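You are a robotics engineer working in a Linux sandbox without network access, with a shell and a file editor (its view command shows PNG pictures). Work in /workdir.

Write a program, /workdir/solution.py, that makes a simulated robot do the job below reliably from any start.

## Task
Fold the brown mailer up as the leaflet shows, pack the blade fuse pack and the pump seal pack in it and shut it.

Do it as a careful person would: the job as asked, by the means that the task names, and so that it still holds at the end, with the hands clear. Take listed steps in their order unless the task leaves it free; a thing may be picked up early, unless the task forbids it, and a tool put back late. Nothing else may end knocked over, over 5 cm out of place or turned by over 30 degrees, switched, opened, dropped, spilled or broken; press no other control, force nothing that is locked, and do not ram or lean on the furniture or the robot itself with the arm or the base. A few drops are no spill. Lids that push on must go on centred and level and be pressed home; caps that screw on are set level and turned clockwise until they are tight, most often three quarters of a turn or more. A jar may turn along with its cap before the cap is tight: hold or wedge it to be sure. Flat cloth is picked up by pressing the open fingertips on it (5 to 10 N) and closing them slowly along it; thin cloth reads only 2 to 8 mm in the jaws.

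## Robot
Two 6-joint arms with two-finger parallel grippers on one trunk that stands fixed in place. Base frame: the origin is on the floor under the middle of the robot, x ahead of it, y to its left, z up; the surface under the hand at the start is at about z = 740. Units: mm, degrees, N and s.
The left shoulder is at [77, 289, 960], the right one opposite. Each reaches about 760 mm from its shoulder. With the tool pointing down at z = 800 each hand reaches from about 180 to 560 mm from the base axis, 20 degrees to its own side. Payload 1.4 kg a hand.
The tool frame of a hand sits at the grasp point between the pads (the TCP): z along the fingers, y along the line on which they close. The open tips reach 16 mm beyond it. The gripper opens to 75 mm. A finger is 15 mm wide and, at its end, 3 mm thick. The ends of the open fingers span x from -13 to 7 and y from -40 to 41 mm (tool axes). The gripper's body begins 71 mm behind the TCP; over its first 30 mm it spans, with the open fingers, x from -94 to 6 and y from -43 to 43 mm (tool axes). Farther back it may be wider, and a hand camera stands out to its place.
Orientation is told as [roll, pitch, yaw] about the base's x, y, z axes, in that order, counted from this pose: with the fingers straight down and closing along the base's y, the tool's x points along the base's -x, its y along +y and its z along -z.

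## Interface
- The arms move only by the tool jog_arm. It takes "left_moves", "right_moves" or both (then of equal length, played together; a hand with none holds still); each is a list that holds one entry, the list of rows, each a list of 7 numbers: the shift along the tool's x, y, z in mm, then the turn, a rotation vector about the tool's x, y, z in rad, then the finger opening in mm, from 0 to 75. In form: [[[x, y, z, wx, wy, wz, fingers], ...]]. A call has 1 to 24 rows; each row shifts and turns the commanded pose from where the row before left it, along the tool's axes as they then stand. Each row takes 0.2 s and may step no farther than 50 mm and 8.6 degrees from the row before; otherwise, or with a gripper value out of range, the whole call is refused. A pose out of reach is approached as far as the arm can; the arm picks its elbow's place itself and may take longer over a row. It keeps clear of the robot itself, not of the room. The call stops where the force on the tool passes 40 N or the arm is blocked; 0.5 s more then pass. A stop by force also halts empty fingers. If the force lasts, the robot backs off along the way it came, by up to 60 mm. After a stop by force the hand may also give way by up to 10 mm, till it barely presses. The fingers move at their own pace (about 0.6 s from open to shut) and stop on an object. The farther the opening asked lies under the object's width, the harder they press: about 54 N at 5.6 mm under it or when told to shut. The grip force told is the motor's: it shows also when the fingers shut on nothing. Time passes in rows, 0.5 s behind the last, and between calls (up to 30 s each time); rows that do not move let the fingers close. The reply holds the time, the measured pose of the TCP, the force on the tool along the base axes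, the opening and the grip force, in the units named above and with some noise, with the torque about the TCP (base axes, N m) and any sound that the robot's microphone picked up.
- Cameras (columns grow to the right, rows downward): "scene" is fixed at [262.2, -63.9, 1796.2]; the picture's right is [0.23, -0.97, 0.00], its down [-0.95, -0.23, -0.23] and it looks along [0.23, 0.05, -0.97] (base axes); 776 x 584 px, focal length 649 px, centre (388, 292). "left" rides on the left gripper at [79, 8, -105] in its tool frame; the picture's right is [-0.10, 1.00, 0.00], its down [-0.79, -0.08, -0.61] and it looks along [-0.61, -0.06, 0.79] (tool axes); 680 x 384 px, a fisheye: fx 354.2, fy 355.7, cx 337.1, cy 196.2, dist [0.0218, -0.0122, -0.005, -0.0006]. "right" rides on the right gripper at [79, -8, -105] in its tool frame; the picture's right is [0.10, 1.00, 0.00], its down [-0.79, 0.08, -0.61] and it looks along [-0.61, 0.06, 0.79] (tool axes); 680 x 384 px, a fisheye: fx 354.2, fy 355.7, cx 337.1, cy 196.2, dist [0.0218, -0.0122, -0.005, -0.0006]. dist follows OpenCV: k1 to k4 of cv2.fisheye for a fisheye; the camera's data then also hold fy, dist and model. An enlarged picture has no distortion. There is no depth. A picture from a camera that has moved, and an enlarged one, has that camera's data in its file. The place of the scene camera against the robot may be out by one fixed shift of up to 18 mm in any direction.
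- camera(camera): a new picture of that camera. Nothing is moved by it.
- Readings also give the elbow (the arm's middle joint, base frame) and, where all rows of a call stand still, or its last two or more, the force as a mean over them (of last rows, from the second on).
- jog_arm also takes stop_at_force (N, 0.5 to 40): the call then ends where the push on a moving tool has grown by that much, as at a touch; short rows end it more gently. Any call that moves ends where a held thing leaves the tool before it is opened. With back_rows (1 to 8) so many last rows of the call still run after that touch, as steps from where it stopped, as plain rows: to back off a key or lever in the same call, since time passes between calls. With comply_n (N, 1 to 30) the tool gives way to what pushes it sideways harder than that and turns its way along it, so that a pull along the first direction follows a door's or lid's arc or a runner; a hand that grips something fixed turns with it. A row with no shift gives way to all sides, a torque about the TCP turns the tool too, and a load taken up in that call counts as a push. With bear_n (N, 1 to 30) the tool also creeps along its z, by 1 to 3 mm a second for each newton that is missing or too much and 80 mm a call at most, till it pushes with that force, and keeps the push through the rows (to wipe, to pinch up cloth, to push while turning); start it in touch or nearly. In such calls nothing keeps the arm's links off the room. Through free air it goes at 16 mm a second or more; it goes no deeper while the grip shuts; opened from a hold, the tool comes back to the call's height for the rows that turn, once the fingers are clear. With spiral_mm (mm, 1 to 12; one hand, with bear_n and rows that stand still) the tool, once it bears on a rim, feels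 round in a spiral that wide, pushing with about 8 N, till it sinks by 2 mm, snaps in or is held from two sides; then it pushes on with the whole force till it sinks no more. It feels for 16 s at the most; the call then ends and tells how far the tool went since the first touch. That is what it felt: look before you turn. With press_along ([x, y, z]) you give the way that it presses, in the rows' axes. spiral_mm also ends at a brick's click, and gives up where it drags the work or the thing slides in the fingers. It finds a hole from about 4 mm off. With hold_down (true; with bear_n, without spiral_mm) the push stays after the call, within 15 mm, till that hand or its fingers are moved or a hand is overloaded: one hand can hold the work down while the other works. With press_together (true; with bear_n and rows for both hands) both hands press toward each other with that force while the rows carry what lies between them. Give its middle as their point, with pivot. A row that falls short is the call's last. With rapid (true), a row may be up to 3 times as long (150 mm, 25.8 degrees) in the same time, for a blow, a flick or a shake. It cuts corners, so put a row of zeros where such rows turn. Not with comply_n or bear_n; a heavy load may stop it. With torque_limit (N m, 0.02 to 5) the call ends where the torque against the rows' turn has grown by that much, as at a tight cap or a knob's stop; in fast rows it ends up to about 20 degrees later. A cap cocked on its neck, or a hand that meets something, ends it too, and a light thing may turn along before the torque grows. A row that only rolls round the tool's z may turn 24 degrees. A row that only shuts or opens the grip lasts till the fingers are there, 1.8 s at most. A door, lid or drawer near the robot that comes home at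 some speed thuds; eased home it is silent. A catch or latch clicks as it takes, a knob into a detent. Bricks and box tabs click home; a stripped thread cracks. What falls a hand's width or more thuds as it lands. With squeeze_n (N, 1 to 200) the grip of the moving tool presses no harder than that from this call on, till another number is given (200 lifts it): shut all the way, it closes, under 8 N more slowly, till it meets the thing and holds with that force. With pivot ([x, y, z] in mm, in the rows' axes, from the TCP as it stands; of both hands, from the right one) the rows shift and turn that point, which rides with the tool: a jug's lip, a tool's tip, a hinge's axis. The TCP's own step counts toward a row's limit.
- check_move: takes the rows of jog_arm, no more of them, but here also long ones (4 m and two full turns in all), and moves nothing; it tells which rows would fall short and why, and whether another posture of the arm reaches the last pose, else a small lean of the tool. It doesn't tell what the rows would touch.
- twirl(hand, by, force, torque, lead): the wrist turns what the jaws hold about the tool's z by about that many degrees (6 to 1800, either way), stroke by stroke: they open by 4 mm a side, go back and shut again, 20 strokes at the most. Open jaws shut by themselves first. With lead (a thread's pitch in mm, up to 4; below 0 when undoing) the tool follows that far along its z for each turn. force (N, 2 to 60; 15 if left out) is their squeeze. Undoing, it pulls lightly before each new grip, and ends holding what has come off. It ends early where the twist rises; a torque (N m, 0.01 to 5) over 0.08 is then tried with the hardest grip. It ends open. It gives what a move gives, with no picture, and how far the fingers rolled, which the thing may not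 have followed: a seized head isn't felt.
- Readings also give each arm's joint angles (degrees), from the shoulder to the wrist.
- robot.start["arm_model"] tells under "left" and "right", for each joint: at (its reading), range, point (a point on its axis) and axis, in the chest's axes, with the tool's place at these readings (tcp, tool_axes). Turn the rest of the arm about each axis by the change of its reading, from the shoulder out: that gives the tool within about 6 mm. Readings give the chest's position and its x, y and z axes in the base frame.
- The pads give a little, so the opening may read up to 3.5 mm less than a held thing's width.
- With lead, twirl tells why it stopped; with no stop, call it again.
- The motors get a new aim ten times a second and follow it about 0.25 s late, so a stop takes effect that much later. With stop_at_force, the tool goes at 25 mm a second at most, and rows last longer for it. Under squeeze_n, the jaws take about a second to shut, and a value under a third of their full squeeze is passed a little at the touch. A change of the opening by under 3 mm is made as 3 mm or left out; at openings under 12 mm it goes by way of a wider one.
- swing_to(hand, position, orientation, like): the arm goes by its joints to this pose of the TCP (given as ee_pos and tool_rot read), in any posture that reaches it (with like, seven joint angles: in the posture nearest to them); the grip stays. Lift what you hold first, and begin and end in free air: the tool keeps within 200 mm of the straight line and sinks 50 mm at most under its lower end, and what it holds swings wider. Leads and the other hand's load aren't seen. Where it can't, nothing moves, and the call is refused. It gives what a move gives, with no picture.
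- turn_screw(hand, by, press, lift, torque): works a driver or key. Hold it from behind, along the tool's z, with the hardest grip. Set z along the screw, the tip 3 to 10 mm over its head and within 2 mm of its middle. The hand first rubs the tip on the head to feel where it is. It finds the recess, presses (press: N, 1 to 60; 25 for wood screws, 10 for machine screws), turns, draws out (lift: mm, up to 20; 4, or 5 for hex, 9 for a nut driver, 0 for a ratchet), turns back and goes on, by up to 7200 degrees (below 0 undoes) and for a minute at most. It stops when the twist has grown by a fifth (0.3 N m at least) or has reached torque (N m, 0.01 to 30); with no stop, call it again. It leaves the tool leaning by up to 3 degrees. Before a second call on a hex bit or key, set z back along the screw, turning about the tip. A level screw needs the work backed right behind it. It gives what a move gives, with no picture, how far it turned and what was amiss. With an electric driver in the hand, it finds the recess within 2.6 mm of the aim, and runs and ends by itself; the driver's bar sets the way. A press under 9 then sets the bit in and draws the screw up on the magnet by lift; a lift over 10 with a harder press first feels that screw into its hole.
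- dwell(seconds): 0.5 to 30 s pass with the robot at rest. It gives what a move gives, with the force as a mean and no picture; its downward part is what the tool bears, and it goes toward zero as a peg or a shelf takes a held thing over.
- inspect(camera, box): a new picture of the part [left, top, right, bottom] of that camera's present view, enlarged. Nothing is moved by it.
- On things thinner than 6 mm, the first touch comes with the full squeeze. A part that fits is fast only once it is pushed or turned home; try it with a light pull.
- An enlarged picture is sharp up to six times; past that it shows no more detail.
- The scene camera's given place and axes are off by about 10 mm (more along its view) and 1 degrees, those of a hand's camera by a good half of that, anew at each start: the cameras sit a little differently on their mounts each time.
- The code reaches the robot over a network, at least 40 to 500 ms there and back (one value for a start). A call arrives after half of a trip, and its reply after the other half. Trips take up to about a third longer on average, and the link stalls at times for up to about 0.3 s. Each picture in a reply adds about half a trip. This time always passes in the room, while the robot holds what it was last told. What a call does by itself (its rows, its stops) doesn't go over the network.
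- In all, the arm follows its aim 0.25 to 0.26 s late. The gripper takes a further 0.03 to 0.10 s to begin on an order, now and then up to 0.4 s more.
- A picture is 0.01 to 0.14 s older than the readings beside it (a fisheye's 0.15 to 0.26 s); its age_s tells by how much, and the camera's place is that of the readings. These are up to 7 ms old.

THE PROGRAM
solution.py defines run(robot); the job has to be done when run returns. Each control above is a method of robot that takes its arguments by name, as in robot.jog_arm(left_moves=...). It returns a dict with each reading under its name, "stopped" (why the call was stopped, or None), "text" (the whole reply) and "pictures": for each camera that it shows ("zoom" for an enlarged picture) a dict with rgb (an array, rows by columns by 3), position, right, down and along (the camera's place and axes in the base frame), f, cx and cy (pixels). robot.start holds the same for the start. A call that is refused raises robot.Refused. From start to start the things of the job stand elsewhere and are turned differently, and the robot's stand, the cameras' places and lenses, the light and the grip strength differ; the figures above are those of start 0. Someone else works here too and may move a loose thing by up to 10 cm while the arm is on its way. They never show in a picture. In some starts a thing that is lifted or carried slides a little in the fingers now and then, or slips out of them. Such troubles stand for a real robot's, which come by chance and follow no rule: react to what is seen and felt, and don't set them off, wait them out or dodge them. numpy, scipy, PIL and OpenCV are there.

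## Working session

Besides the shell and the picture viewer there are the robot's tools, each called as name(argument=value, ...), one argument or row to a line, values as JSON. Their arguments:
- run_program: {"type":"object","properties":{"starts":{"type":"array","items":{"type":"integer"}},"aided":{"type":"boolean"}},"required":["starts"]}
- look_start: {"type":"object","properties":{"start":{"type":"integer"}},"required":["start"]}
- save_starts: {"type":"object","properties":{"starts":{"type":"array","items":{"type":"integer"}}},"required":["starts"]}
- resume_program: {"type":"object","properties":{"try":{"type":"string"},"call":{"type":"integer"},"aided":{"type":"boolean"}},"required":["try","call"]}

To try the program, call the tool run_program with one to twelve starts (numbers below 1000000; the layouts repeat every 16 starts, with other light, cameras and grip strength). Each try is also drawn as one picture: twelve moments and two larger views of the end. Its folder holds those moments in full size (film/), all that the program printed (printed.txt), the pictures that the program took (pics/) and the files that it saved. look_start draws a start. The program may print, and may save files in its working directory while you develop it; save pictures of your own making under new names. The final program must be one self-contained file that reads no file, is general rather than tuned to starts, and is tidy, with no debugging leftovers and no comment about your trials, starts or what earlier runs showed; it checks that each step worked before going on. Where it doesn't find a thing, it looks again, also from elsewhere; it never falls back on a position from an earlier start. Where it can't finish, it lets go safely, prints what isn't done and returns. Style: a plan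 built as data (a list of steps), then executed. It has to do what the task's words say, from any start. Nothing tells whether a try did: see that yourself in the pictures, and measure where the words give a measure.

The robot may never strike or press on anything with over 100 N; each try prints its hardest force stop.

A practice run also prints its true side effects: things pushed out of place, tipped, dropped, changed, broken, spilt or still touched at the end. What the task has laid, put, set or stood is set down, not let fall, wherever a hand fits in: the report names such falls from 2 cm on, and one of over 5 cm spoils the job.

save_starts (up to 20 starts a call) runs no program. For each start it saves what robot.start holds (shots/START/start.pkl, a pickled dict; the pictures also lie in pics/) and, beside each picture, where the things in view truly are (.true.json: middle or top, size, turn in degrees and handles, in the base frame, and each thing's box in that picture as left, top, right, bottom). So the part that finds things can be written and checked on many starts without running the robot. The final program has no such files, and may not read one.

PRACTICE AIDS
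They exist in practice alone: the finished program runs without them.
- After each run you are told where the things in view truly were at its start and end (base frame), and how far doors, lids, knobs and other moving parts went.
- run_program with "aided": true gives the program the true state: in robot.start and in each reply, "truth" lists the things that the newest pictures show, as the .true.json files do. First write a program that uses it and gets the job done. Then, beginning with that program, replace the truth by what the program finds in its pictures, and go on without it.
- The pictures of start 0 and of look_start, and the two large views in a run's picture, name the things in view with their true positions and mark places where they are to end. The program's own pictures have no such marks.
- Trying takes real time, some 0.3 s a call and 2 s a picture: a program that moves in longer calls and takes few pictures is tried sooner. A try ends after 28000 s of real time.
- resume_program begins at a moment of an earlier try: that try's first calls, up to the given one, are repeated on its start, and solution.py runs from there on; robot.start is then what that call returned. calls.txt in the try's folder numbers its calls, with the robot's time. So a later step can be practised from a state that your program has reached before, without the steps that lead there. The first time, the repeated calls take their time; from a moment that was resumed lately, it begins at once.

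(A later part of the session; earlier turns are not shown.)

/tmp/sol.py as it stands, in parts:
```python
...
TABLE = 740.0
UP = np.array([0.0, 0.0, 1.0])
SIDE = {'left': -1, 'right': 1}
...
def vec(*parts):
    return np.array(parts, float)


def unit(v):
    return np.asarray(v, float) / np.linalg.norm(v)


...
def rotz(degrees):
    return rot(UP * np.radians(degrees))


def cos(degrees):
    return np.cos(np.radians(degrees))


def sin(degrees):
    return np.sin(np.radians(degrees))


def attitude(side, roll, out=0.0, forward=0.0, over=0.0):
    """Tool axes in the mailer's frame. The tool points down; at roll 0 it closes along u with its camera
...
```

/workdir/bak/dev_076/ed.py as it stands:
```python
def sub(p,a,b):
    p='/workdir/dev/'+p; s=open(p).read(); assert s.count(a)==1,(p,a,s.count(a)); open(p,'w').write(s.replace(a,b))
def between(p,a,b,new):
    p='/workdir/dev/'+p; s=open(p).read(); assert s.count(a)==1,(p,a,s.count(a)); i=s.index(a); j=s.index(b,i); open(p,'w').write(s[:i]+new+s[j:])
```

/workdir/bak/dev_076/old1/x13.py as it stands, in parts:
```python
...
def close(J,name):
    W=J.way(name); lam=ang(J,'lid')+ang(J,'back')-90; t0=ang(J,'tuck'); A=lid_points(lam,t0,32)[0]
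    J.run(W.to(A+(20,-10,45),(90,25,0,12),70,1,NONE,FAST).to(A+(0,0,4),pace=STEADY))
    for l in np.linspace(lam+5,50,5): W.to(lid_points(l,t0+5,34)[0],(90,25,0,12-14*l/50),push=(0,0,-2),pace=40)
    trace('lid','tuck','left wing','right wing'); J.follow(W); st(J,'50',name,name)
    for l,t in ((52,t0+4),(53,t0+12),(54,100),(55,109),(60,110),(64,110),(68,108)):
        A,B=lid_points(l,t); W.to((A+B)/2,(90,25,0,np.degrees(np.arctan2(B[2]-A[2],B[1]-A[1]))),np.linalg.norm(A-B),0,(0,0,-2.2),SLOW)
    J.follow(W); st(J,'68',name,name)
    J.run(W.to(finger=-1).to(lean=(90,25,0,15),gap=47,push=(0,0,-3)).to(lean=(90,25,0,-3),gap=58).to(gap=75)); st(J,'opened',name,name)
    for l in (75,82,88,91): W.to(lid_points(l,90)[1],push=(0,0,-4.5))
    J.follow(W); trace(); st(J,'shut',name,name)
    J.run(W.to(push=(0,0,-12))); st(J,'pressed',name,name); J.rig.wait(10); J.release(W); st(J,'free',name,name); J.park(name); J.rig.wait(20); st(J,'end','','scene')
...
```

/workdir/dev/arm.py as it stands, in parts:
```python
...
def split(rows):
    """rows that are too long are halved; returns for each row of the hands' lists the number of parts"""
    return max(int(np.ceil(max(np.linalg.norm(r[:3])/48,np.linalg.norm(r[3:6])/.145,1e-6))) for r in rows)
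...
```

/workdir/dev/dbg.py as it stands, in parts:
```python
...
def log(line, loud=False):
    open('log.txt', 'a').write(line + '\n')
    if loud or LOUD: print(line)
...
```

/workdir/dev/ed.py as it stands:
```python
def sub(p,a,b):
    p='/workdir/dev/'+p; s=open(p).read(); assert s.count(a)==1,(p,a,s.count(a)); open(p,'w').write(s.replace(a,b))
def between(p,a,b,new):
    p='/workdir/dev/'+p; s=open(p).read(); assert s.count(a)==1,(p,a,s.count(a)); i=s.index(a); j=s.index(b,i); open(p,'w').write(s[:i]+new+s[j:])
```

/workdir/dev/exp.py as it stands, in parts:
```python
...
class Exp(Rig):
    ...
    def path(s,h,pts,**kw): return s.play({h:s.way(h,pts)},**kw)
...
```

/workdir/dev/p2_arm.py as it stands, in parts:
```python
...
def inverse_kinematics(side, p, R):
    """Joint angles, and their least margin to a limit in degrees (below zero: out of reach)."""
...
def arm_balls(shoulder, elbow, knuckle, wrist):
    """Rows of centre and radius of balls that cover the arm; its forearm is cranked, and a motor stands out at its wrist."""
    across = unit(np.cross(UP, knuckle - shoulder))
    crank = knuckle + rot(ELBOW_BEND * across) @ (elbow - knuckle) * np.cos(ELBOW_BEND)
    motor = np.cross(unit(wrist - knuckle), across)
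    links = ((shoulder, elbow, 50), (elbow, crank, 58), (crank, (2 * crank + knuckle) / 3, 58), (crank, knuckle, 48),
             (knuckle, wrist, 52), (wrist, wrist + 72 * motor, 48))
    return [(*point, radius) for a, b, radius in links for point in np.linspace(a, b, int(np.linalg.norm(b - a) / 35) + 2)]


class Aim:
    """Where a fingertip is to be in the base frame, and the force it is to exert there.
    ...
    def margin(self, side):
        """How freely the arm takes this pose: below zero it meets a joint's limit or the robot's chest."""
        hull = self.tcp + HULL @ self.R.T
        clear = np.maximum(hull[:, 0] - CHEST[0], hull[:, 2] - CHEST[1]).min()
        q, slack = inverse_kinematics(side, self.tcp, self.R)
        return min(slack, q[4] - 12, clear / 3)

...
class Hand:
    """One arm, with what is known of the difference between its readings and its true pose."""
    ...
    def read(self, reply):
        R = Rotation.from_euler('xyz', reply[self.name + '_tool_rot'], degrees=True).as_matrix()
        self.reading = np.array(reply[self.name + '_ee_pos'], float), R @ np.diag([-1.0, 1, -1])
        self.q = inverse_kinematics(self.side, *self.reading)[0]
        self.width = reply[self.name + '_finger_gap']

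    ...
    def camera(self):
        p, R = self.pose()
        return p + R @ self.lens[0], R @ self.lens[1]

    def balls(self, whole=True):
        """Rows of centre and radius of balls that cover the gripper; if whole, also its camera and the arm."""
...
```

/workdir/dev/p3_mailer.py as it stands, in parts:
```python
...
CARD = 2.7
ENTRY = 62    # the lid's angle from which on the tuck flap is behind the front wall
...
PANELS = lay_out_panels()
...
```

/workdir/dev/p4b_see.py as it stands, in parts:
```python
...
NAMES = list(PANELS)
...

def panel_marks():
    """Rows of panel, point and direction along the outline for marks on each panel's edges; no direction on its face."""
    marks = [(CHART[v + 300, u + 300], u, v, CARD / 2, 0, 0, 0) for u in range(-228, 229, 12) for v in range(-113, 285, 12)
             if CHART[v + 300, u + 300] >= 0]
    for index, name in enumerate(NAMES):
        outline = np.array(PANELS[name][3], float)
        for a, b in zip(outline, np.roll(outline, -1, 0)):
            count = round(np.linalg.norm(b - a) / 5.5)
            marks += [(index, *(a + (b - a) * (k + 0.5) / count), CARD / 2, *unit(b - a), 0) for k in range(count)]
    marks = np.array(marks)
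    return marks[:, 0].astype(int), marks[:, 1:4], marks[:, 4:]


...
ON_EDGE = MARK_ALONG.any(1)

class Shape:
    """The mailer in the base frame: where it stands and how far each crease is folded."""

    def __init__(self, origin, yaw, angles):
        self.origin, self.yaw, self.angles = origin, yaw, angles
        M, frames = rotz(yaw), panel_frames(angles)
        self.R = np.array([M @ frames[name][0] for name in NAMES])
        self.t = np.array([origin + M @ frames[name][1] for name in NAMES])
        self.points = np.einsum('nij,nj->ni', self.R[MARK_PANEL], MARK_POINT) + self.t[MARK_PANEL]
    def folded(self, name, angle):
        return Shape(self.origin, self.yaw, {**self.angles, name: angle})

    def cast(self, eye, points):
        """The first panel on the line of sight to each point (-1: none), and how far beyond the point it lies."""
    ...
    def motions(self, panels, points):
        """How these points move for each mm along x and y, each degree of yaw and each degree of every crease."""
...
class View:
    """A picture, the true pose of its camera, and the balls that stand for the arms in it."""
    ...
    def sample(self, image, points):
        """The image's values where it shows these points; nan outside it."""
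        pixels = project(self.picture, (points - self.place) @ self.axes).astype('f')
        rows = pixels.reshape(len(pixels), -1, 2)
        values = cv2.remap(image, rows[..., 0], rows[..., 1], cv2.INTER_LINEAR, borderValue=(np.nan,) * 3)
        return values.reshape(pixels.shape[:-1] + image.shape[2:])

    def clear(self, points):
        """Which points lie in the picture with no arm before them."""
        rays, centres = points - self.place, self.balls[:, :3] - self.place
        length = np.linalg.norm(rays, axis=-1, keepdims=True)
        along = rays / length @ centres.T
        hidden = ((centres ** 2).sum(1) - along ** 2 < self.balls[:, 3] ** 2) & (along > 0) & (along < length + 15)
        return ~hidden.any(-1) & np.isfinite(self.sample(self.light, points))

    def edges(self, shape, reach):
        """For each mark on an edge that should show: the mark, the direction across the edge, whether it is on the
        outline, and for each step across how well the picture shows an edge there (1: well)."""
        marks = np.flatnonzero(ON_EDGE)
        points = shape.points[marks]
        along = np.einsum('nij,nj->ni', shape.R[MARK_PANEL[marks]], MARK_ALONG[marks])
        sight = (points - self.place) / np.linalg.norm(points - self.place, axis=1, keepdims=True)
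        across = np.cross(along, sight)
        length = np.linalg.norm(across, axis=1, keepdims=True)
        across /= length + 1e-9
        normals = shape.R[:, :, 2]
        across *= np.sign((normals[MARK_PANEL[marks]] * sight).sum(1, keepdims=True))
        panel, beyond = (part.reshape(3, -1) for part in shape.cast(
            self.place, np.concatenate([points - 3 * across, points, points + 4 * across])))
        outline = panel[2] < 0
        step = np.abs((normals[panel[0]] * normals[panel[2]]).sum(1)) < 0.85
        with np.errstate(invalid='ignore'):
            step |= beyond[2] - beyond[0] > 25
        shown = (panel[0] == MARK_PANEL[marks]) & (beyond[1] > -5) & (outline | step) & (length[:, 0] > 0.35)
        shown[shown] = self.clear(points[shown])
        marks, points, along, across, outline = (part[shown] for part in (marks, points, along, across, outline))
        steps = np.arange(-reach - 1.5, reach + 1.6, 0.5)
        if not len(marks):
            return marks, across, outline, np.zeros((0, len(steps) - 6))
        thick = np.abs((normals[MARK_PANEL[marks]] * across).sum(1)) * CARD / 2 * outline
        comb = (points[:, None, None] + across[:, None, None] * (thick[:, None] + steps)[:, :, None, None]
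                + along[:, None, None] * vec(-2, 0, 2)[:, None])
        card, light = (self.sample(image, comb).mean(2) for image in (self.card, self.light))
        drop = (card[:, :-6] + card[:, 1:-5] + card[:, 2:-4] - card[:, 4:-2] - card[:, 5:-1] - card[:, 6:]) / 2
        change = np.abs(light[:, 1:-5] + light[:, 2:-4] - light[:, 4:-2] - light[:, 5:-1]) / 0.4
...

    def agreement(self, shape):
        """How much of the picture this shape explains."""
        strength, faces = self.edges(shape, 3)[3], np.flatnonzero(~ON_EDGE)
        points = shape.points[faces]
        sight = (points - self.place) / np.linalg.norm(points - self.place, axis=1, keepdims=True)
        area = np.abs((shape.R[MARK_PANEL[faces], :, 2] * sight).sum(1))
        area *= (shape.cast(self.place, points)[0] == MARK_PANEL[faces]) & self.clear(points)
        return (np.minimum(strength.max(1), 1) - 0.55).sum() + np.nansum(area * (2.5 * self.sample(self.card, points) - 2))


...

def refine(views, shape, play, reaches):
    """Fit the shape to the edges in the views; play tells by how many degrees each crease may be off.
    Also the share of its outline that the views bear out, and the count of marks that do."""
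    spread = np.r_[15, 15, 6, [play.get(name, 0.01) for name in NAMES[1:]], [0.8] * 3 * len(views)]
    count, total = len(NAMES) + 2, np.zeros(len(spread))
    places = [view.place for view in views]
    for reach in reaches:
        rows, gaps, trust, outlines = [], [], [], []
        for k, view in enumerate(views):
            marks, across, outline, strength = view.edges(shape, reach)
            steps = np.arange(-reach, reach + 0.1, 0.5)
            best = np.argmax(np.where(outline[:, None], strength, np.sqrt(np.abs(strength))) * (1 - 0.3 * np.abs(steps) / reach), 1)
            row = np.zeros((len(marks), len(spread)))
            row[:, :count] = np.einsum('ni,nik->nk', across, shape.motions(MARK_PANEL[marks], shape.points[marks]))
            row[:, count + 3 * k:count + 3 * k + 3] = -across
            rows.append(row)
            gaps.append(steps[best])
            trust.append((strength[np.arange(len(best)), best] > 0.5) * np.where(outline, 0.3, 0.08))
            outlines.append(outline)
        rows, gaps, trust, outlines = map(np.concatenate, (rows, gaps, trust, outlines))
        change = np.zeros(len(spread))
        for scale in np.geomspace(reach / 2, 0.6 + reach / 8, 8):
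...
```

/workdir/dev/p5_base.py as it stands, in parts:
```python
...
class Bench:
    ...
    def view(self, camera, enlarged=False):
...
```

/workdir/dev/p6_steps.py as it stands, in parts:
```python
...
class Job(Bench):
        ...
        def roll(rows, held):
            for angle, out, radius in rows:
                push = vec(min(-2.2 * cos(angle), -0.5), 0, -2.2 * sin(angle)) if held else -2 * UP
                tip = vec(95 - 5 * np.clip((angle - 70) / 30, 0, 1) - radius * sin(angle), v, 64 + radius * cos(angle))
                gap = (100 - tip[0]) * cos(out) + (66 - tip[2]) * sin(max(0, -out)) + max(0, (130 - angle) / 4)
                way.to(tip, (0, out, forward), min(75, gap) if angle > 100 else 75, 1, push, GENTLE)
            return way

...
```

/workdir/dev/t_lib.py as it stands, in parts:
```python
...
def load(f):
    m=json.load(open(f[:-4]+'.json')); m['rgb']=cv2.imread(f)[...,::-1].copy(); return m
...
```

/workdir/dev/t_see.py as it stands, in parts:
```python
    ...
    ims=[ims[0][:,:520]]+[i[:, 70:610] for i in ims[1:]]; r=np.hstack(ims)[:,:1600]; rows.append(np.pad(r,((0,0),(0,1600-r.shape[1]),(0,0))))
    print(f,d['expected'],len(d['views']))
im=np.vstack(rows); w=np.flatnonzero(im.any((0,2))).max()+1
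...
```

View /tmp/m.png

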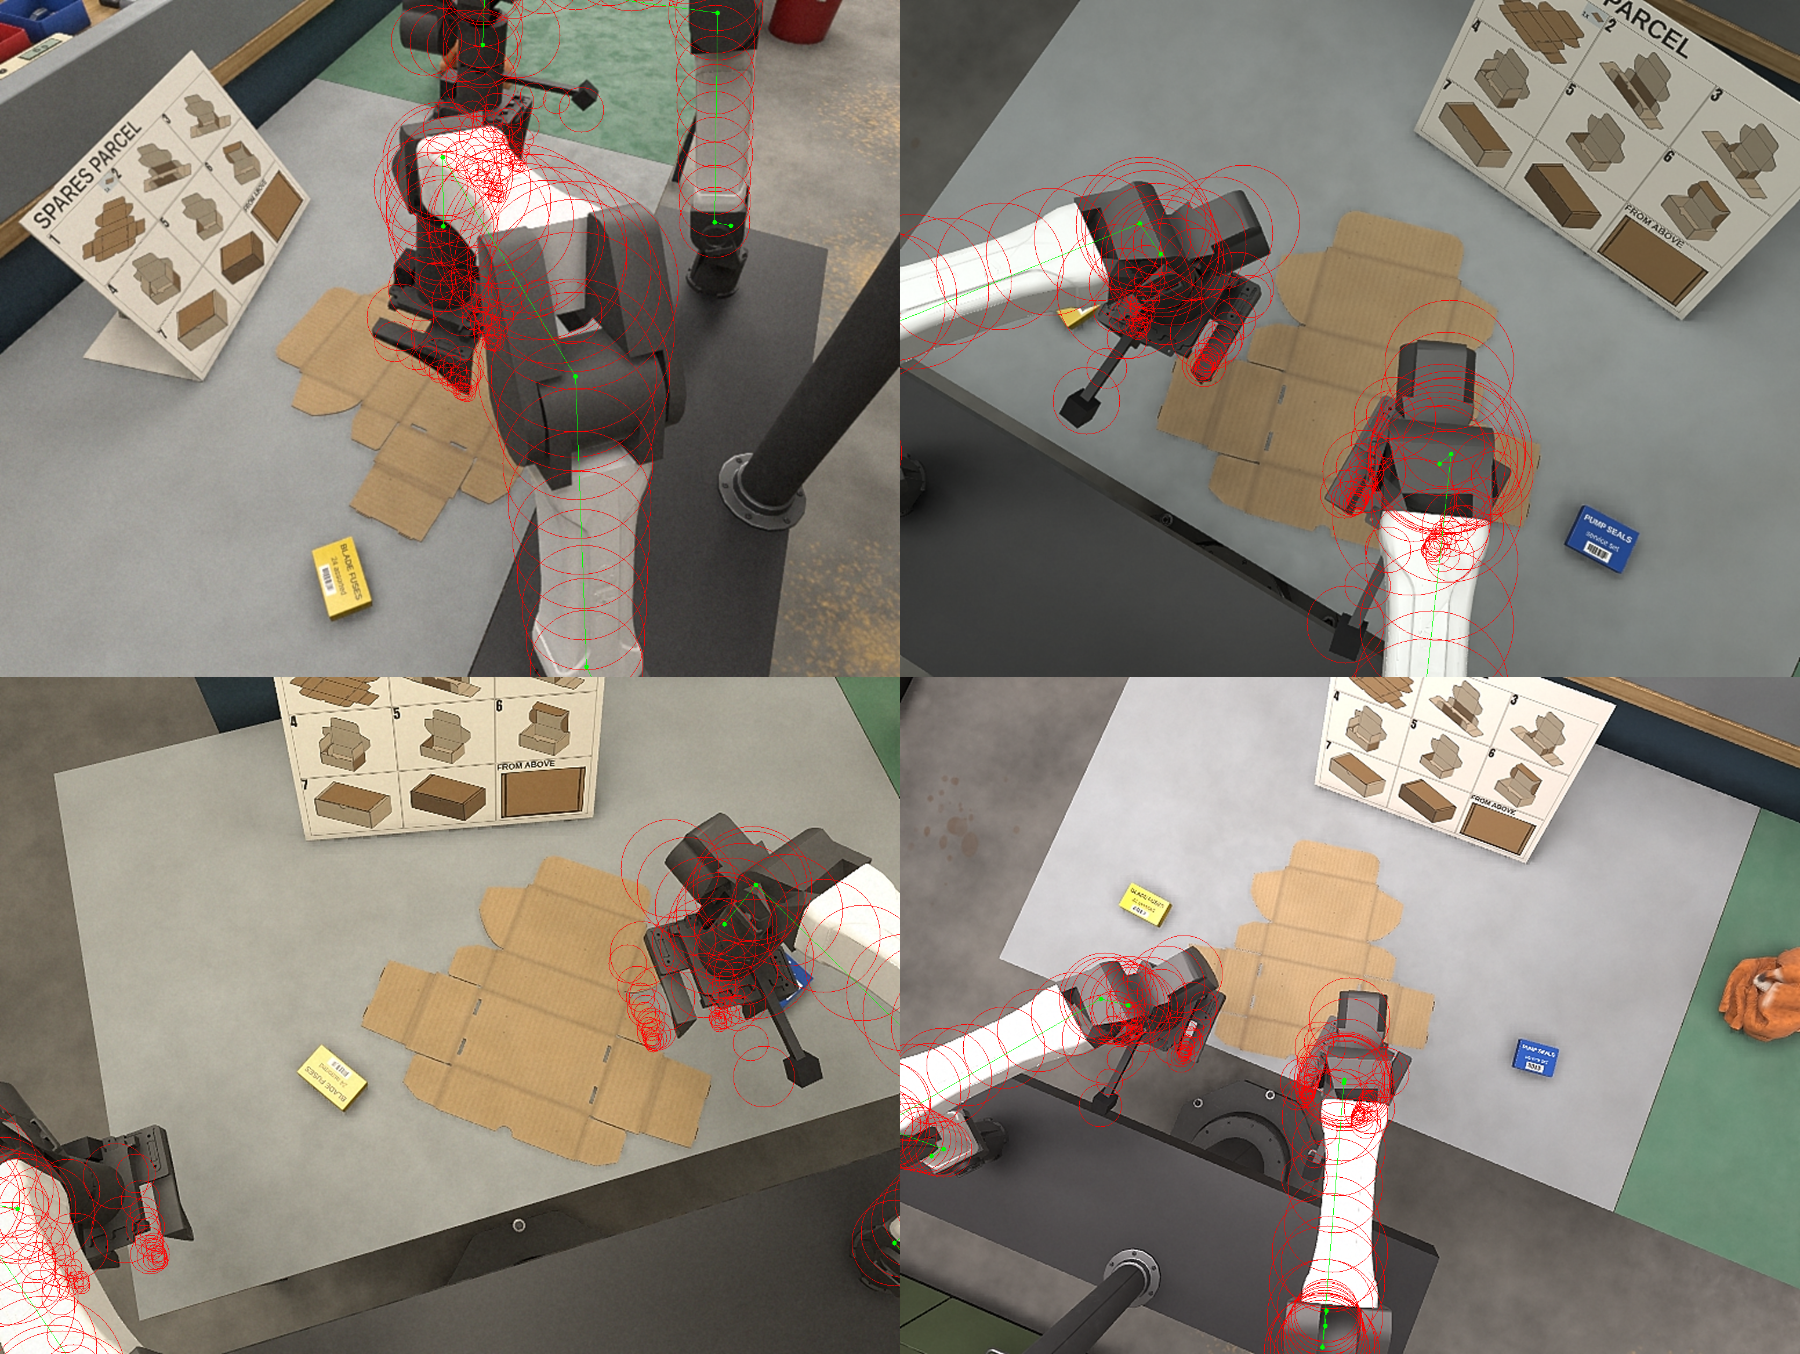

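```bash
cd /workdir; python3 - <<'EOF'
import sys; sys.path.insert(0,'dev')
from ed import *
sub('p2_arm.py','(wrist, wrist + 72 * motor, 48))','(wrist, wrist + 64 * motor, 46))')
between('p4b_see.py','def panel_marks():','class Shape:','''def edge_marks():
    """Marks along the edges of all panels: for each its panel, its point and the direction of the edge."""
    marks = []
    for index, name in enumerate(NAMES):
        outline = np.array(PANELS[name][3], float)
        for a, b in zip(outline, np.roll(outline, -1, 0)):
            count = round(np.linalg.norm(b - a) / 5.5)
            marks += [(index, *(a + (b - a) * (k + 0.5) / count), CARD / 2, *unit(b - a), 0) for k in range(count)]
    marks = np.array(marks)
    return marks[:, 0].astype(int), marks[:, 1:4], marks[:, 4:]


MARK_PANEL, MARK_POINT, MARK_ALONG = edge_marks()


''')
sub('p4b_see.py','''        marks = np.flatnonzero(ON_EDGE)
        points = shape.points[marks]
        along = np.einsum('nij,nj->ni', shape.R[MARK_PANEL[marks]], MARK_ALONG[marks])
''','''        points, along = shape.points, np.einsum('nij,nj->ni', shape.R[MARK_PANEL], MARK_ALONG)
''')
sub('p4b_see.py','''        across *= np.sign((normals[MARK_PANEL[marks]] * sight).sum(1, keepdims=True))
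''','''        facing = (normals[MARK_PANEL] * sight).sum(1)
        across *= np.sign(facing)[:, None]
''')
sub('p4b_see.py','''        shown = (panel[0] == MARK_PANEL[marks]) & (beyond[1] > -5) & (outline | step) & (length[:, 0] > 0.35)
        shown[shown] = self.clear(points[shown])
        marks, points, along, across, outline = (part[shown] for part in (marks, points, along, across, outline))
''','''        marks = np.flatnonzero((panel[0] == MARK_PANEL) & (beyond[1] > -5) & (outline | step) & (length[:, 0] > 0.35))
        marks = marks[self.clear(points[marks])] if len(marks) else marks
        points, along, across, outline = (part[marks] for part in (points, along, across, outline))
''')
between('p4b_see.py','    def agreement(self, shape):','def refine(','''    def agreement(self, shapes):
        """How much of the picture each of these shapes explains, by its edges and by the card that it covers."""
        sight = shapes[0].origin + UP * 50 - self.place
        first, steps = unit(np.cross(sight, (1, 0, 0))), np.arange(-294, 295, 7) / np.linalg.norm(sight)
        turns = steps[:, None, None] * first + steps[:, None] * np.cross(unit(sight), first)
        ends = self.place + Rotation.from_rotvec(turns.reshape(-1, 3)).apply(sight)
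        gain = np.nan_to_num(2 * self.sample(self.card, ends) - 1)
        ends, gain = ends[gain != 0], gain[gain != 0]
        beyond = np.array([shape.cast(self.place, ends)[1] for shape in shapes])
        depth = beyond.min(0)
        telling = (depth < np.inf) & (beyond.max(0) == np.inf)
        rays = ends[telling] - self.place
        if telling.any():
            telling[telling] = self.clear(ends[telling] + rays * depth[telling, None] / np.linalg.norm(sight))
        edges = [(np.minimum(self.edges(shape, 3)[3].max(1), 1) - 0.55).sum() for shape in shapes]
        return edges + COVER * np.isfinite(beyond[:, telling]) @ gain[telling]


COVER = 0.35


def scan(views, shape, name):
    """The shape with this crease at the angle that suits the views best, and by how much it beats far other angles."""
    angles = np.arange(-5, {'lid': 91, 'tuck': 131}.get(name, 111), 5)
    shapes = [shape.folded(name, angle) for angle in angles]
    if name in ('lid', 'tuck'):
        shapes = [trial.folded('tuck', min(104, 180 - trial.angles['lid'])) if trial.angles['lid'] > ENTRY else trial
                  for trial in shapes]
    scores = sum(view.agreement(shapes) for view in views)
    best = np.argmax(scores - 0.06 * np.abs(angles - shape.angles[name]))
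    return shapes[best], scores[best] - scores[np.abs(angles - angles[best]) > 17].max()


''')
EOF
cat > dev/t_set.py <<'EOF'
"""offline re-run of scans on saved measures"""
exec(open('/workdir/dev/t_lib.py').read())
import os
def reball(b):
    out=[]; i=0
    while i<len(b):
        whole = i+46<len(b) and b[i+46,3]==30
        if whole:
            L=b[i+51:i+72,:3]; out+=[b[i:i+51],np.array(arm_balls(L[0],L[6],L[13],L[20]))]; i+=72
        else: out.append(b[i:i+46]); i+=46
    return np.concatenate(out)
def views_of(d,old=True):
    V=[]
    for k,v in enumerate(d['views']):
        if k and v['cam']=='scene' and old: break
        V.append(View({**v['meta'],'rgb':cv2.imdecode(v['png'],1)},v['place'],v['axes'],reball(v['balls']) if old else v['balls']))
    return V
EOF
cat > /tmp/e1.py <<'EOF'
exec(open('/workdir/dev/t_set.py').read())
from multiprocessing import Pool
cv2.setNumThreads(1)
def one(f):
    d=pickle.load(open(f,'rb')); ex=d['expected']
    if not ex or not d['ok']: return []
    V=views_of(d); A=dict(d['after'][2]); A.update({n:d['ang'][n] for n in d['seen']}); out=[]
    S=refine(V,Shape(d['after'][0],d['after'][1],A),{n:1.5 for n in NAMES},(6,4))[0]
    for n in ex:
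        if 'top' in n or 'inner' in n: continue
        t0=time.time(); angles=np.arange(-5,{'lid':91,'tuck':131}.get(n,111),5); shapes=[S.folded(n,a) for a in angles]
        if n in('lid','tuck'): shapes=[t.folded('tuck',min(104,180-t.angles['lid'])) if t.angles['lid']>ENTRY else t for t in shapes]
        E=np.array([[(np.minimum(v.edges(s,3)[3].max(1),1)-0.55).sum() for s in shapes] for v in V]); C=(np.array([v.agreement(shapes) for v in V])-E)/COVER
        out.append(dict(f=f,n=n,true=d['ang'].get(n) if n in d['seen'] else None,got=d['after'][2][n],ex=ex[n],angles=angles,E=E,C=C,t=time.time()-t0))
    return out
fs=sorted(glob.glob('/workdir/runs/07[1256]*/see_*.pkl'))
with Pool(2) as P: R=sum(P.map(one,fs,4),[])
pickle.dump(R,open('/tmp/scan.pkl','wb')); print(len(R),np.mean([r['t'] for r in R]))
EOF
export OMP_NUM_THREADS=1 OPENBLAS_NUM_THREADS=1; time python3 /tmp/e1.py
```

```text
196 0.6615977761696796
real	1m30.798s
user	2m53.275s
sys	0m0.574s
```

```bash
cd /workdir; cat > /tmp/e2.py <<'EOF'
import pickle,numpy as np
np.set_printoptions(precision=0,suppress=True,linewidth=220)
R=pickle.load(open('/tmp/scan.pkl','rb'))
for cover in (0,0.15,0.35,0.7):
    bad=0; M=[]
    for r in R:
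        s=(r['E']+cover*r['C']).sum(0); a=r['angles']; b=np.argmax(s); t=r['true'] if r['true'] is not None else r['got']
        m=s[b]-s[np.abs(a-a[b])>17].max(); ok=abs(a[b]-t)<=8; bad+=not ok; M.append(m if ok else -m)
        if cover==0.35 and (not ok or m<4): print(r['f'][14:],r['n'],'true',r['true'],'old',round(r['got']),'new',a[b],'m',round(m,1), 'per view',[a[np.argmax(e+cover*c)] for e,c in zip(r['E'],r['C'])])
    print(cover,bad,np.percentile(M,[0,2,5,10,25,50]))
EOF
python3 /tmp/e2.py
```

```text
0 15 [-73. -12.  -3.   6.  15.  49.]
0.15 16 [-78. -16.  -3.   6.  16.  58.]
072_start3/see_0254.pkl left back ear true 88.4 old 86 new 80 m 21.9 per view [np.int64(80), np.int64(85)]
075_start12/see_0649.pkl tuck true None old 89 new -5 m 0.0 per view [np.int64(-5), np.int64(-5), np.int64(-5)]
076_start1/see_0612.pkl tuck true None old 90 new -5 m 0.0 per view [np.int64(-5), np.int64(-5), np.int64(-5)]
076_start11/see_0201.pkl right back ear true 88.5 old 84 new 80 m 6.7 per view [np.int64(100), np.int64(85)]
076_start11/see_0555.pkl right wing true 93.3 old 109 new 105 m 1.7 per view [np.int64(105), np.int64(110)]
076_start11/see_0612.pkl tuck true 88.3 old 89 new -5 m 0.0 per view [np.int64(-5), np.int64(-5), np.int64(-5)]
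076_start13/see_0549.pkl right wing true 59.0 old 56 new 80 m 0.5 per view [np.int64(80), np.int64(55)]
076_start13/see_0635.pkl tuck true None old 86 new -5 m 0.0 per view [np.int64(-5), np.int64(-5), np.int64(-5)]
076_start3/see_0210.pkl right front ear true 94.1 old 90 new 85 m 11.3 per view [np.int64(85), np.int64(100)]
076_start3/see_0387.pkl left outer true None old 1 new 20 m 20.7 per view [np.int64(30), np.int64(20)]
076_start3/see_0407.pkl left outer true None old -3 new 25 m 17.2 per view [np.int64(25), np.int64(25)]
076_start3/see_0427.pkl left outer true None old -3 new 25 m 16.0 per view [np.int64(30), np.int64(25)]
076_start3/see_0447.pkl left outer true None old -3 new 25 m 21.3 per view [np.int64(5), np.int64(25)]
076_start6/see_0231.pkl back true None old 106 new 80 m 100.7 per view [np.int64(80), np.int64(85)]
076_start8/see_0350.pkl right outer true None old 35 new 20 m 12.6 per view [np.int64(50), np.int64(20)]
076_start9/see_0414.pkl right outer true 89.8 old 89 new 100 m 84.1 per view [np.int64(90), np.int64(85), np.int64(100)]
0.35 16 [-101.  -21.   -3.    7.   17.   65.]
0.7 16 [-168.  -23.   -3.    8.   18.   72.]
```

```bash
cd /workdir; cat > /tmp/w1.py <<'EOF'
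exec(open('/workdir/dev/t_lib.py').read())
d=pickle.load(open('/workdir/shots/0/start.pkl','rb')); O=vec(372,0,TABLE); M=rotz(-90)
def hand(name,tip,lean,gap):
    h=Hand(name,d); a=Aim(O+M@(vec(h.side,1,1)*tip),M@attitude(h.side,*lean),gap); h.q=inverse_kinematics(h.side,a.tcp,a.R)[0]; h.sag=0*h.sag; h.width=gap; h.aim=a; return h,a.margin(h.side)
HOLD={'flap':((180,0,0),(90,43,0),64),'front':((52,-56.5,49),(90,50,0),3),None:((280,-30,180),(75,20,0),0)}
ears={f'{s} {w} ear':88 for s in SIDE for w in('front','back')}; box={**ears,'front':90,'back':90,**{f'{s} {p}':90 for s in SIDE for p in('outer','top','inner')},'lid':5}
ST=[({},None,[]),({'front':63,'back':48},None,['front','back']),({'front':85,'back':80},'flap',['front','back']),({'front':80,'back':72,'right front ear':88,'right back ear':88},'flap',['right front ear','right back ear','back','front']),
({**ears,'front':88,'back':83,'right outer':24},'front',['right outer']),({**box,'right wing':58},'front',['right wing','lid']),({**box,'right wing':93,'left wing':93},'front',['right wing','lid']),
({**box,'right wing':93,'left wing':93,'tuck':72},'front',['tuck','lid']),({**box,'right wing':93,'left wing':93,'tuck':72,'lid':22},None,['tuck','lid']),({**box,'right wing':93,'left wing':93,'tuck':89,'lid':90},None,['lid'])]
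SH=[Shape(O,-90,a) for a,_,_ in ST]; HB={k:hand('left',*v)[0].balls() for k,v in HOLD.items()}
base=View(d['pictures']['right'],vec(0,0,0),np.eye(3),None)
def info(tip,lean,gap):
    h,m=hand('right',tip,lean,gap); base.place,base.axes=h.camera(); own=h.balls(False); out=[]
    for S,(a,hold,keys) in zip(SH,ST):
        base.balls=np.r_[own,HB[hold]]; marks,across,outline,_=base.edges(S,1)
        J=np.einsum('ni,nik->nk',across,S.motions(MARK_PANEL[marks],S.points[marks]))*np.sqrt(np.where(outline,0.3,0.08))[:,None]
        C=np.linalg.inv(J.T@J+np.diag(np.r_[15,15,6,[20 if n in keys else 2 for n in NAMES[1:]]]**-2.)); s=np.sqrt(np.diag(C))
        out.append([s[:2].max()]+[s[2+NAMES.index(k)] for k in keys])
    return m,out,base.place
def show(*a):
    m,o,p=info(*a); print(a,'margin %.0f'%m,'cam',M.T@(p-O),' | '.join(' '.join('%.1f'%x for x in r) for r in o))
if __name__=='__main__':
    show((195,-30,135),(75,40,0),0); show((195,-30,135),(75,40,0),60); show((195,-30,220),(75,40,0),40)
    res=[]; rng=np.random.default_rng(0)
    for _ in range(700):
        a=(tuple(int(x) for x in (rng.uniform(190,310),rng.uniform(-90,120),rng.uniform(120,240))),tuple(int(x) for x in (rng.uniform(25,110),rng.uniform(5,45),rng.uniform(-15,25))),40)
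        if hand('right',*a)[1]<10: continue
        m,o,p=info(*a); res.append((np.mean(np.concatenate(o)**2),a))
    for c,a in sorted(res)[:10]: print('%.2f'%c,end=' '); show(*a)
EOF
export OMP_NUM_THREADS=1; time python3 /tmp/w1.py
```

```text
((195, -30, 135), (75, 40, 0), 0) margin 38 cam [332.6 -42.6 176.8] 0.6 | 0.7 0.5 0.7 | 1.2 0.4 0.7 | 0.9 3.4 2.7 0.7 0.5 | 0.7 0.8 | 0.6 3.1 2.2 | 0.6 11.6 2.3 | 0.6 20.0 2.2 | 0.6 20.0 2.1 | 0.6 0.8
((195, -30, 135), (75, 40, 0), 60) margin 38 cam [332.6 -42.6 176.8] 0.6 | 0.9 0.5 0.9 | 1.1 0.4 0.6 | 0.9 3.4 2.7 0.7 0.5 | 0.6 0.8 | 0.6 1.7 1.5 | 0.6 7.1 1.4 | 0.6 1.5 1.7 | 0.6 1.2 1.1 | 0.6 0.7
((195, -30, 220), (75, 40, 0), 40) margin 20 cam [332.6 -42.6 261.8] 0.6 | 0.8 0.4 0.7 | 0.9 0.4 0.6 | 0.7 3.4 2.3 0.7 0.4 | 0.6 20.0 | 1.0 1.9 0.9 | 1.0 3.6 1.1 | 0.9 2.1 1.2 | 1.0 1.4 1.2 | 1.6 3.6
0.88 ((230, -34, 233), (25, 13, 24), 40) margin 37 cam [ 292.9 -143.1  303.6] 0.5 | 0.6 0.4 0.9 | 0.5 0.5 0.6 | 0.5 1.9 1.5 0.7 0.6 | 0.4 0.9 | 0.4 1.4 1.0 | 0.4 2.2 1.0 | 0.4 0.9 1.0 | 0.4 1.0 0.9 | 0.4 1.0
0.99 ((233, 32, 184), (27, 6, 2), 40) margin 19 cam [288.4 -38.9 296.9] 0.4 | 0.5 0.4 0.8 | 0.5 0.3 0.5 | 0.5 2.0 1.7 0.6 0.3 | 0.5 1.0 | 0.4 1.7 0.8 | 0.4 2.5 0.8 | 0.4 1.3 0.8 | 0.4 1.2 1.0 | 0.4 1.2
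1.04 ((273, 106, 232), (47, 8, 21), 40) margin 30 cam [351.   19.7 317.5] 0.4 | 0.6 0.4 0.6 | 0.8 0.3 0.4 | 0.5 2.0 2.1 0.5 0.4 | 0.5 1.0 | 0.4 2.3 0.8 | 0.4 2.4 0.8 | 0.4 1.1 0.9 | 0.4 0.7 0.5 | 0.5 0.8
1.07 ((208, 94, 183), (51, 8, 7), 40) margin 21 cam [290.4  36.8 286.9] 0.5 | 0.5 0.5 0.8 | 0.9 0.4 0.5 | 0.5 1.8 1.9 0.7 0.4 | 0.5 1.4 | 0.4 2.3 1.4 | 0.4 2.2 1.2 | 0.4 1.1 1.0 | 0.4 0.6 0.6 | 0.4 0.6
1.08 ((242, 104, 184), (36, 8, 4), 40) margin 13 cam [311.1  36.8 291.5] 0.5 | 0.6 0.5 0.6 | 1.0 0.4 0.4 | 0.5 1.9 2.0 0.5 0.4 | 0.5 1.2 | 0.4 2.4 1.3 | 0.4 2.3 1.1 | 0.4 1.0 0.9 | 0.4 0.6 0.6 | 0.4 0.6
1.13 ((205, 89, 198), (56, 20, 1), 40) margin 12 cam [312.   49.6 286.5] 0.5 | 0.6 0.5 0.8 | 1.0 0.4 0.5 | 0.5 1.9 2.1 0.6 0.4 | 0.5 2.0 | 0.4 2.6 0.7 | 0.4 2.2 0.8 | 0.4 0.9 0.7 | 0.4 0.6 0.6 | 0.5 0.6
1.19 ((242, 59, 229), (26, 6, 24), 40) margin 37 cam [294.6 -50.8 306.7] 0.4 | 0.7 0.5 0.8 | 0.6 0.4 0.5 | 0.5 2.5 1.7 0.6 0.4 | 0.4 1.5 | 0.5 1.7 0.7 | 0.5 2.5 0.8 | 0.5 1.2 0.8 | 0.5 1.5 1.0 | 0.6 1.4
1.20 ((231, 2, 168), (27, 14, 22), 40) margin 31 cam [ 298.3 -102.7  241.2] 0.5 | 0.6 0.4 0.8 | 0.6 0.6 0.6 | 0.6 2.3 1.7 0.7 1.0 | 0.4 0.9 | 0.4 1.5 0.9 | 0.4 3.0 1.0 | 0.4 1.1 1.1 | 0.4 1.0 0.8 | 0.5 1.5
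1.20 ((248, 115, 213), (51, 15, 19), 40) margin 32 cam [341.1  37.9 291.9] 0.5 | 0.6 0.5 0.6 | 0.9 0.4 0.4 | 0.6 2.0 2.2 0.5 0.4 | 0.5 1.4 | 0.5 2.5 1.3 | 0.5 2.4 1.1 | 0.4 1.1 1.0 | 0.4 0.6 0.6 | 0.5 0.6
1.21 ((242, 72, 180), (40, 16, 7), 40) margin 25 cam [329.1   3.5 272.5] 0.5 | 0.7 0.4 0.7 | 0.9 0.4 0.4 | 0.6 2.2 2.1 0.6 0.4 | 0.5 1.2 | 0.5 2.2 0.8 | 0.5 2.7 0.9 | 0.4 1.4 1.0 | 0.5 0.8 0.6 | 0.5 0.8
real	0m29.074s
user	0m28.001s
sys	0m0.067s
```

```bash
cd /workdir; cat > /tmp/w2.py <<'EOF'
exec(open('/tmp/w1.py').read().split("if __name__")[0])
for p in [((230,-34,233),(25,13,24)),((235,-20,215),(30,12,20)),((240,0,210),(32,10,14)),((260,100,225),(48,10,18)),((240,90,200),(45,10,10))]:
    for g in (0,40,75): show(*p,g)
EOF
python3 /tmp/w2.py
cat > /tmp/e3.py <<'EOF'
exec(open('/workdir/dev/t_set.py').read())
from multiprocessing import Pool
cv2.setNumThreads(1)
def stats(V,S):
    out=[]
    for v in V:
        marks,across,outline,st=v.edges(S,2); P=S.points[marks]; sight=(P-v.place)/np.linalg.norm(P-v.place,axis=1,keepdims=True)
        fac=np.abs((S.R[MARK_PANEL[marks],:,2]*sight).sum(1)); good=st.max(1)>0.5 if len(marks) else np.zeros(0,bool)
        out.append([(good&outline).sum(),outline.sum(),(good&outline&(fac>.12)).sum(),(outline&(fac>.12)).sum()])
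    return np.array(out)
def one(f):
    d=pickle.load(open(f,'rb')); V=views_of(d); A=dict(d['after'][2]); A.update({n:d['ang'][n] for n in d['seen']}); rng=np.random.default_rng(abs(hash(f))%9999)
    play={n:1.5+4.5*(abs(A.get(n,0))>15) for n in NAMES}; S,sh,c=refine(V,Shape(d['after'][0],d['after'][1],A),play,(14,8,4,3)); r=dict(f=f,share=sh,count=c,st=stats(V,S),bad=[])
    for k in range(2):
        a=rng.uniform(0,7); W=Shape(S.origin+rng.uniform(20,60)*vec(np.cos(a),np.sin(a),0),S.yaw+rng.uniform(-10,10),S.angles); W=refine(V,W,play,(14,8,4))[0]; W,sh,c=refine(V,W,play,(6,4,3))
        r['bad'].append((np.linalg.norm(W.origin-S.origin)+abs(W.yaw-S.yaw),sh,c,stats(V,W)))
    return r
fs=sorted(glob.glob('/workdir/runs/07[1256]*/see_*.pkl'))
with Pool(2) as P: R=P.map(one,fs,4)
pickle.dump(R,open('/tmp/gate.pkl','wb'))
EOF
export OMP_NUM_THREADS=1 OPENBLAS_NUM_THREADS=1; time python3 /tmp/e3.py; python3 - <<'EOF'
import pickle,numpy as np
np.set_printoptions(precision=2,suppress=True,linewidth=220)
R=pickle.load(open('/tmp/gate.pkl','rb'))
def f(st): t=st.sum(0); return t[0]/max(t[1],1),t[2]/max(t[3],1),t[2]
G=np.array([(r['share'],r['count'],*f(r['st'])) for r in R]); B=np.array([(b[1],b[2],*f(b[3]),b[0]) for r in R for b in r['bad'] if b[0]>5])
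print(len(G),len(B)); print(np.percentile(G,[0,1,2,5,10,50],axis=0)); print(np.percentile(B,[50,90,95,98,99,100],axis=0))
for i in np.argsort(G[:,3])[:10]: print(R[i]['f'][14:],G[i],R[i]['st'].tolist())
print(B[np.argsort(-B[:,3])[:12]])
EOF
```

```text
((230, -34, 233), (25, 13, 24), 0) margin 37 cam [ 292.9 -143.1  303.6] 0.5 | 0.8 0.4 0.9 | 0.5 0.5 0.6 | 0.5 1.9 1.5 0.7 0.6 | 0.4 0.9 | 0.4 1.4 1.0 | 0.4 2.2 1.0 | 0.4 0.9 1.0 | 0.4 1.0 0.9 | 0.4 1.0
((230, -34, 233), (25, 13, 24), 40) margin 37 cam [ 292.9 -143.1  303.6] 0.5 | 0.6 0.4 0.9 | 0.5 0.5 0.6 | 0.5 1.9 1.5 0.7 0.6 | 0.4 0.9 | 0.4 1.4 1.0 | 0.4 2.2 1.0 | 0.4 0.9 1.0 | 0.4 1.0 0.9 | 0.4 1.0
((230, -34, 233), (25, 13, 24), 75) margin 37 cam [ 292.9 -143.1  303.6] 0.5 | 0.6 0.4 0.9 | 0.5 0.5 0.6 | 0.5 1.9 1.5 0.7 0.6 | 0.4 0.9 | 0.4 1.5 1.2 | 0.4 2.2 1.3 | 0.4 1.2 1.2 | 0.4 1.0 0.9 | 0.4 1.0
((235, -20, 215), (30, 12, 20), 0) margin 37 cam [ 302.8 -119.8  294.2] 0.4 | 0.6 0.4 0.8 | 0.5 0.5 0.6 | 0.5 2.0 1.6 0.7 1.0 | 0.4 0.9 | 0.4 1.4 0.9 | 0.4 2.4 1.0 | 0.4 0.9 1.0 | 0.4 1.0 0.8 | 0.4 1.1
((235, -20, 215), (30, 12, 20), 40) margin 37 cam [ 302.8 -119.8  294.2] 0.4 | 0.6 0.3 0.8 | 0.5 0.5 0.6 | 0.5 2.0 1.6 0.7 1.0 | 0.4 0.9 | 0.4 1.4 0.9 | 0.4 2.4 1.0 | 0.4 1.3 1.2 | 0.4 1.0 0.8 | 0.4 1.1
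((235, -20, 215), (30, 12, 20), 75) margin 37 cam [ 302.8 -119.8  294.2] 0.4 | 0.5 0.3 0.8 | 0.5 0.5 0.6 | 0.5 2.0 1.6 0.7 1.0 | 0.4 0.9 | 0.4 2.2 2.0 | 0.4 2.5 1.5 | 0.4 2.0 1.5 | 0.4 1.4 1.1 | 0.4 1.1
((240, 0, 210), (32, 10, 14), 0) margin 31 cam [307.5 -88.9 301.6] 0.4 | 0.5 0.4 0.8 | 0.5 20.0 0.5 | 0.4 2.1 1.6 0.6 0.4 | 0.4 0.9 | 0.4 1.3 0.9 | 0.4 2.4 0.9 | 0.4 1.0 0.9 | 0.4 1.1 0.9 | 0.4 1.2
((240, 0, 210), (32, 10, 14), 40) margin 31 cam [307.5 -88.9 301.6] 0.4 | 0.5 0.3 0.8 | 0.5 20.0 0.6 | 0.5 2.1 1.6 0.6 0.4 | 0.4 0.9 | 0.4 1.4 0.9 | 0.4 2.5 1.0 | 0.4 1.4 1.1 | 0.4 1.1 0.9 | 0.4 1.2
((240, 0, 210), (32, 10, 14), 75) margin 31 cam [307.5 -88.9 301.6] 0.4 | 0.5 0.4 1.0 | 0.5 20.0 0.5 | 0.4 2.1 1.6 0.7 0.4 | 0.4 0.9 | 0.4 2.1 2.1 | 0.4 2.6 1.5 | 0.4 2.4 1.5 | 0.4 1.4 1.1 | 0.4 1.2
((260, 100, 225), (48, 10, 18), 0) margin 28 cam [342.6  20.1 312.4] 0.5 | 0.6 0.4 0.6 | 0.9 0.3 0.4 | 0.5 2.0 2.0 0.5 0.4 | 0.5 1.0 | 0.4 2.3 0.8 | 0.4 2.4 0.8 | 0.4 1.1 0.9 | 0.4 0.7 0.5 | 0.5 0.8
((260, 100, 225), (48, 10, 18), 40) margin 28 cam [342.6  20.1 312.4] 0.4 | 0.6 0.4 0.6 | 0.9 0.3 0.4 | 0.5 2.0 2.1 0.5 0.4 | 0.5 1.0 | 0.4 2.3 0.8 | 0.4 2.4 0.8 | 0.4 1.1 0.9 | 0.4 0.7 0.5 | 0.5 0.8
((260, 100, 225), (48, 10, 18), 75) margin 28 cam [342.6  20.1 312.4] 0.4 | 0.6 0.4 0.7 | 0.9 0.3 0.4 | 0.5 2.0 2.1 0.6 0.4 | 0.5 1.0 | 0.4 2.3 1.0 | 0.4 2.4 1.0 | 0.4 1.2 1.0 | 0.4 0.7 0.5 | 0.5 0.8
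((240, 90, 200), (45, 10, 10), 0) margin 22 cam [320.8  20.7 297.5] 0.5 | 0.6 0.4 0.6 | 0.8 0.3 0.4 | 0.5 2.0 2.0 0.5 0.4 | 0.5 1.1 | 0.4 2.3 0.8 | 0.4 2.4 0.8 | 0.4 1.1 0.9 | 0.4 0.7 0.5 | 0.5 0.7
((240, 90, 200), (45, 10, 10), 40) margin 22 cam [320.8  20.7 297.5] 0.5 | 0.6 0.4 0.7 | 0.9 0.3 0.4 | 0.5 2.0 2.0 0.5 0.4 | 0.5 1.1 | 0.4 2.3 0.8 | 0.4 2.4 0.8 | 0.4 1.1 0.9 | 0.4 0.7 0.5 | 0.5 0.7
((240, 90, 200), (45, 10, 10), 75) margin 22 cam [320.8  20.7 297.5] 0.5 | 0.6 0.4 0.8 | 0.9 0.3 0.5 | 0.5 2.0 2.0 0.7 0.4 | 0.5 1.1 | 0.4 2.3 1.1 | 0.4 2.4 1.1 | 0.4 1.2 1.0 | 0.4 0.7 0.5 | 0.5 0.7
313 375
[[  0.43  73.     0.5    0.64  52.  ]
 [  0.66 102.6    0.67   0.72  90.  ]
 [  0.71 115.4    0.71   0.74 100.  ]
 [  0.73 153.2    0.77   0.79 130.6 ]
 [  0.76 178.2    0.82   0.82 146.  ]
 [  0.88 287.     0.93   0.92 269.  ]]
[[  0.1   35.     0.12   0.12  39.    41.44]
 [  0.32 100.     0.39   0.39 101.    63.38]
 [  0.38 125.8    0.44   0.46 132.9   67.57]
 [  0.55 177.12   0.6    0.59 201.64  75.37]
 [  0.63 205.98   0.68   0.71 243.26  78.66]
 [  0.75 294.     0.78   0.85 347.    84.63]]
076_start6/see_0255.pkl [ 0.43 73.    0.5   0.64 52.  ] [[31, 35, 24, 24], [56, 138, 28, 57]]
076_start1/see_0078.pkl [  0.76 548.     0.7    0.7  506.  ] [[268, 276, 268, 276], [75, 226, 75, 226], [163, 222, 163, 222]]
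076_start7/see_0108.pkl [  0.71 427.     0.72   0.72 430.  ] [[266, 331, 266, 331], [54, 131, 54, 131], [110, 137, 110, 137]]
076_start6/see_0245.pkl [  0.51 142.     0.54   0.72 100.  ] [[34, 45, 26, 26], [54, 152, 31, 52], [65, 88, 43, 60]]
076_start1/see_0068.pkl [  0.74 541.     0.73   0.73 531.  ] [[257, 265, 257, 265], [80, 244, 80, 244], [194, 222, 194, 222]]
076_start7/see_0040.pkl [  0.72 461.     0.74   0.74 472.  ] [[322, 331, 322, 331], [35, 132, 35, 132], [115, 176, 115, 176]]
076_start6/see_0239.pkl [  0.73 112.     0.74   0.74  78.  ] [[51, 68, 39, 48], [60, 82, 39, 57]]
076_start8/see_0084.pkl [  0.79 583.     0.74   0.74 553.  ] [[283, 292, 283, 292], [179, 227, 179, 227], [91, 225, 91, 225]]
076_start8/see_0575.pkl [  0.58 138.     0.66   0.75 138.  ] [[52, 119, 52, 87], [103, 115, 86, 98]]
076_start8/see_0094.pkl [  0.73 542.     0.75   0.75 556.  ] [[285, 294, 285, 294], [178, 221, 178, 221], [93, 230, 93, 230]]
[[  0.53 154.     0.65   0.85 137.     5.34]
 [  0.65 120.     0.69   0.75 125.     6.2 ]
 [  0.75 294.     0.78   0.74 244.     5.21]
 [  0.63 185.     0.73   0.72 170.     5.95]
 [  0.66 112.     0.64   0.7  117.     5.59]
 [  0.56 138.     0.68   0.68 169.     8.83]
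 [  0.63 256.     0.7    0.63 217.     5.66]
 [  0.57  89.     0.61   0.59  65.     6.4 ]
 [  0.51 100.     0.55   0.58 107.    11.39]
 [  0.54 117.     0.58   0.58 107.    15.29]
 [  0.53 100.     0.59   0.56  94.    14.96]
 [  0.35  72.     0.42   0.54  75.    27.48]]
real	1m31.854s
user	2m54.639s
sys	0m0.758s
```

```bash
cd /workdir; cat runs/076_start{1,11,13,8,9,3}/log.txt | grep '!!' | sed 's/wp.*//' | awk '{print $2,$3,$4,$5,$6}' | sed 's/ -\?[0-9]\+ *\(cmd\)\? *$//' | sort | uniq -c; python3 - <<'EOF'
import re,glob,collections,numpy as np
E=collections.defaultdict(list)
for f in glob.glob('/workdir/runs/076_start*/log.txt'):
    if f.endswith('7/log.txt'): continue
    for l in open(f):
        m=re.match(r'\s+\.(\d+) (\w+) [lr]\[(.*?)\] e\[(.*?)\]',l)
        if m: E[m[2]].append(np.linalg.norm([float(x) for x in m[4].split()]))
for k,v in E.items(): print(k,len(v),np.round(np.sort(v)[-8:]))
EOF
```

```text
      1 drag:1055 right ik
      1 fold_ear:1341 right ik
      1 go_home:1126 left chest
      1 press:964 hands
      1 see:916 left ik
      1 see:916 right ik
      6 survey:950 left ik
      6 survey:950 right ik
park 50 [5. 5. 6. 6. 6. 7. 7. 7.]
survey 215 [7. 7. 7. 7. 7. 7. 7. 7.]
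pick 75 [5. 5. 5. 6. 6. 6. 7. 8.]
put_aside 14 [2. 2. 3. 5. 5. 5. 5. 6.]
drag 111 [26. 28. 28. 30. 32. 41. 44. 86.]
see 204 [ 7.  7.  7.  7.  7.  8.  8. 42.]
press 42 [7. 7. 7. 7. 8. 8. 8. 8.]
catch 294 [6. 6. 6. 6. 6. 7. 7. 7.]
lift_walls 98 [12. 17. 18. 18. 19. 19. 19. 20.]
push_back_wall 104 [6. 6. 6. 6. 7. 7. 8. 8.]
fold_front_wall 21 [ 7.  9.  9. 10. 11. 11. 11. 11.]
fold_ear 343 [18. 20. 20. 20. 27. 37. 47. 57.]
straighten 65 [16. 16. 16. 16. 17. 18. 18. 19.]
release 28 [ 9.  9.  9. 10. 11. 11. 12. 15.]
hold 47 [5. 5. 5. 5. 6. 6. 6. 6.]
lift_side 42 [10. 10. 11. 11. 11. 12. 13. 13.]
raise_side 40 [3. 3. 3. 4. 4. 4. 4. 5.]
roll_side 162 [14. 14. 15. 15. 18. 19. 20. 20.]
let_go 34 [11. 11. 11. 12. 12. 12. 12. 14.]
lock_side 23 [ 5.  5.  7.  7.  8. 11. 15. 17.]
locate 2 [2. 3.]
pack 32 [5. 5. 5. 5. 6. 6. 6. 6.]
crease_wing 28 [6. 6. 7. 7. 7. 8. 9. 9.]
fold_wing 70 [5. 5. 6. 7. 7. 8. 9. 9.]
fold_tuck 40 [ 7.  7.  9.  9.  9. 15. 16. 16.]
tilt_lid 21 [ 4.  5.  5.  5.  7.  8.  9. 11.]
tuck_in 38 [ 5.  5.  5.  6.  8.  8. 10. 11.]
shut_lid 12 [2. 2. 2. 2. 3. 5. 5. 6.]
```

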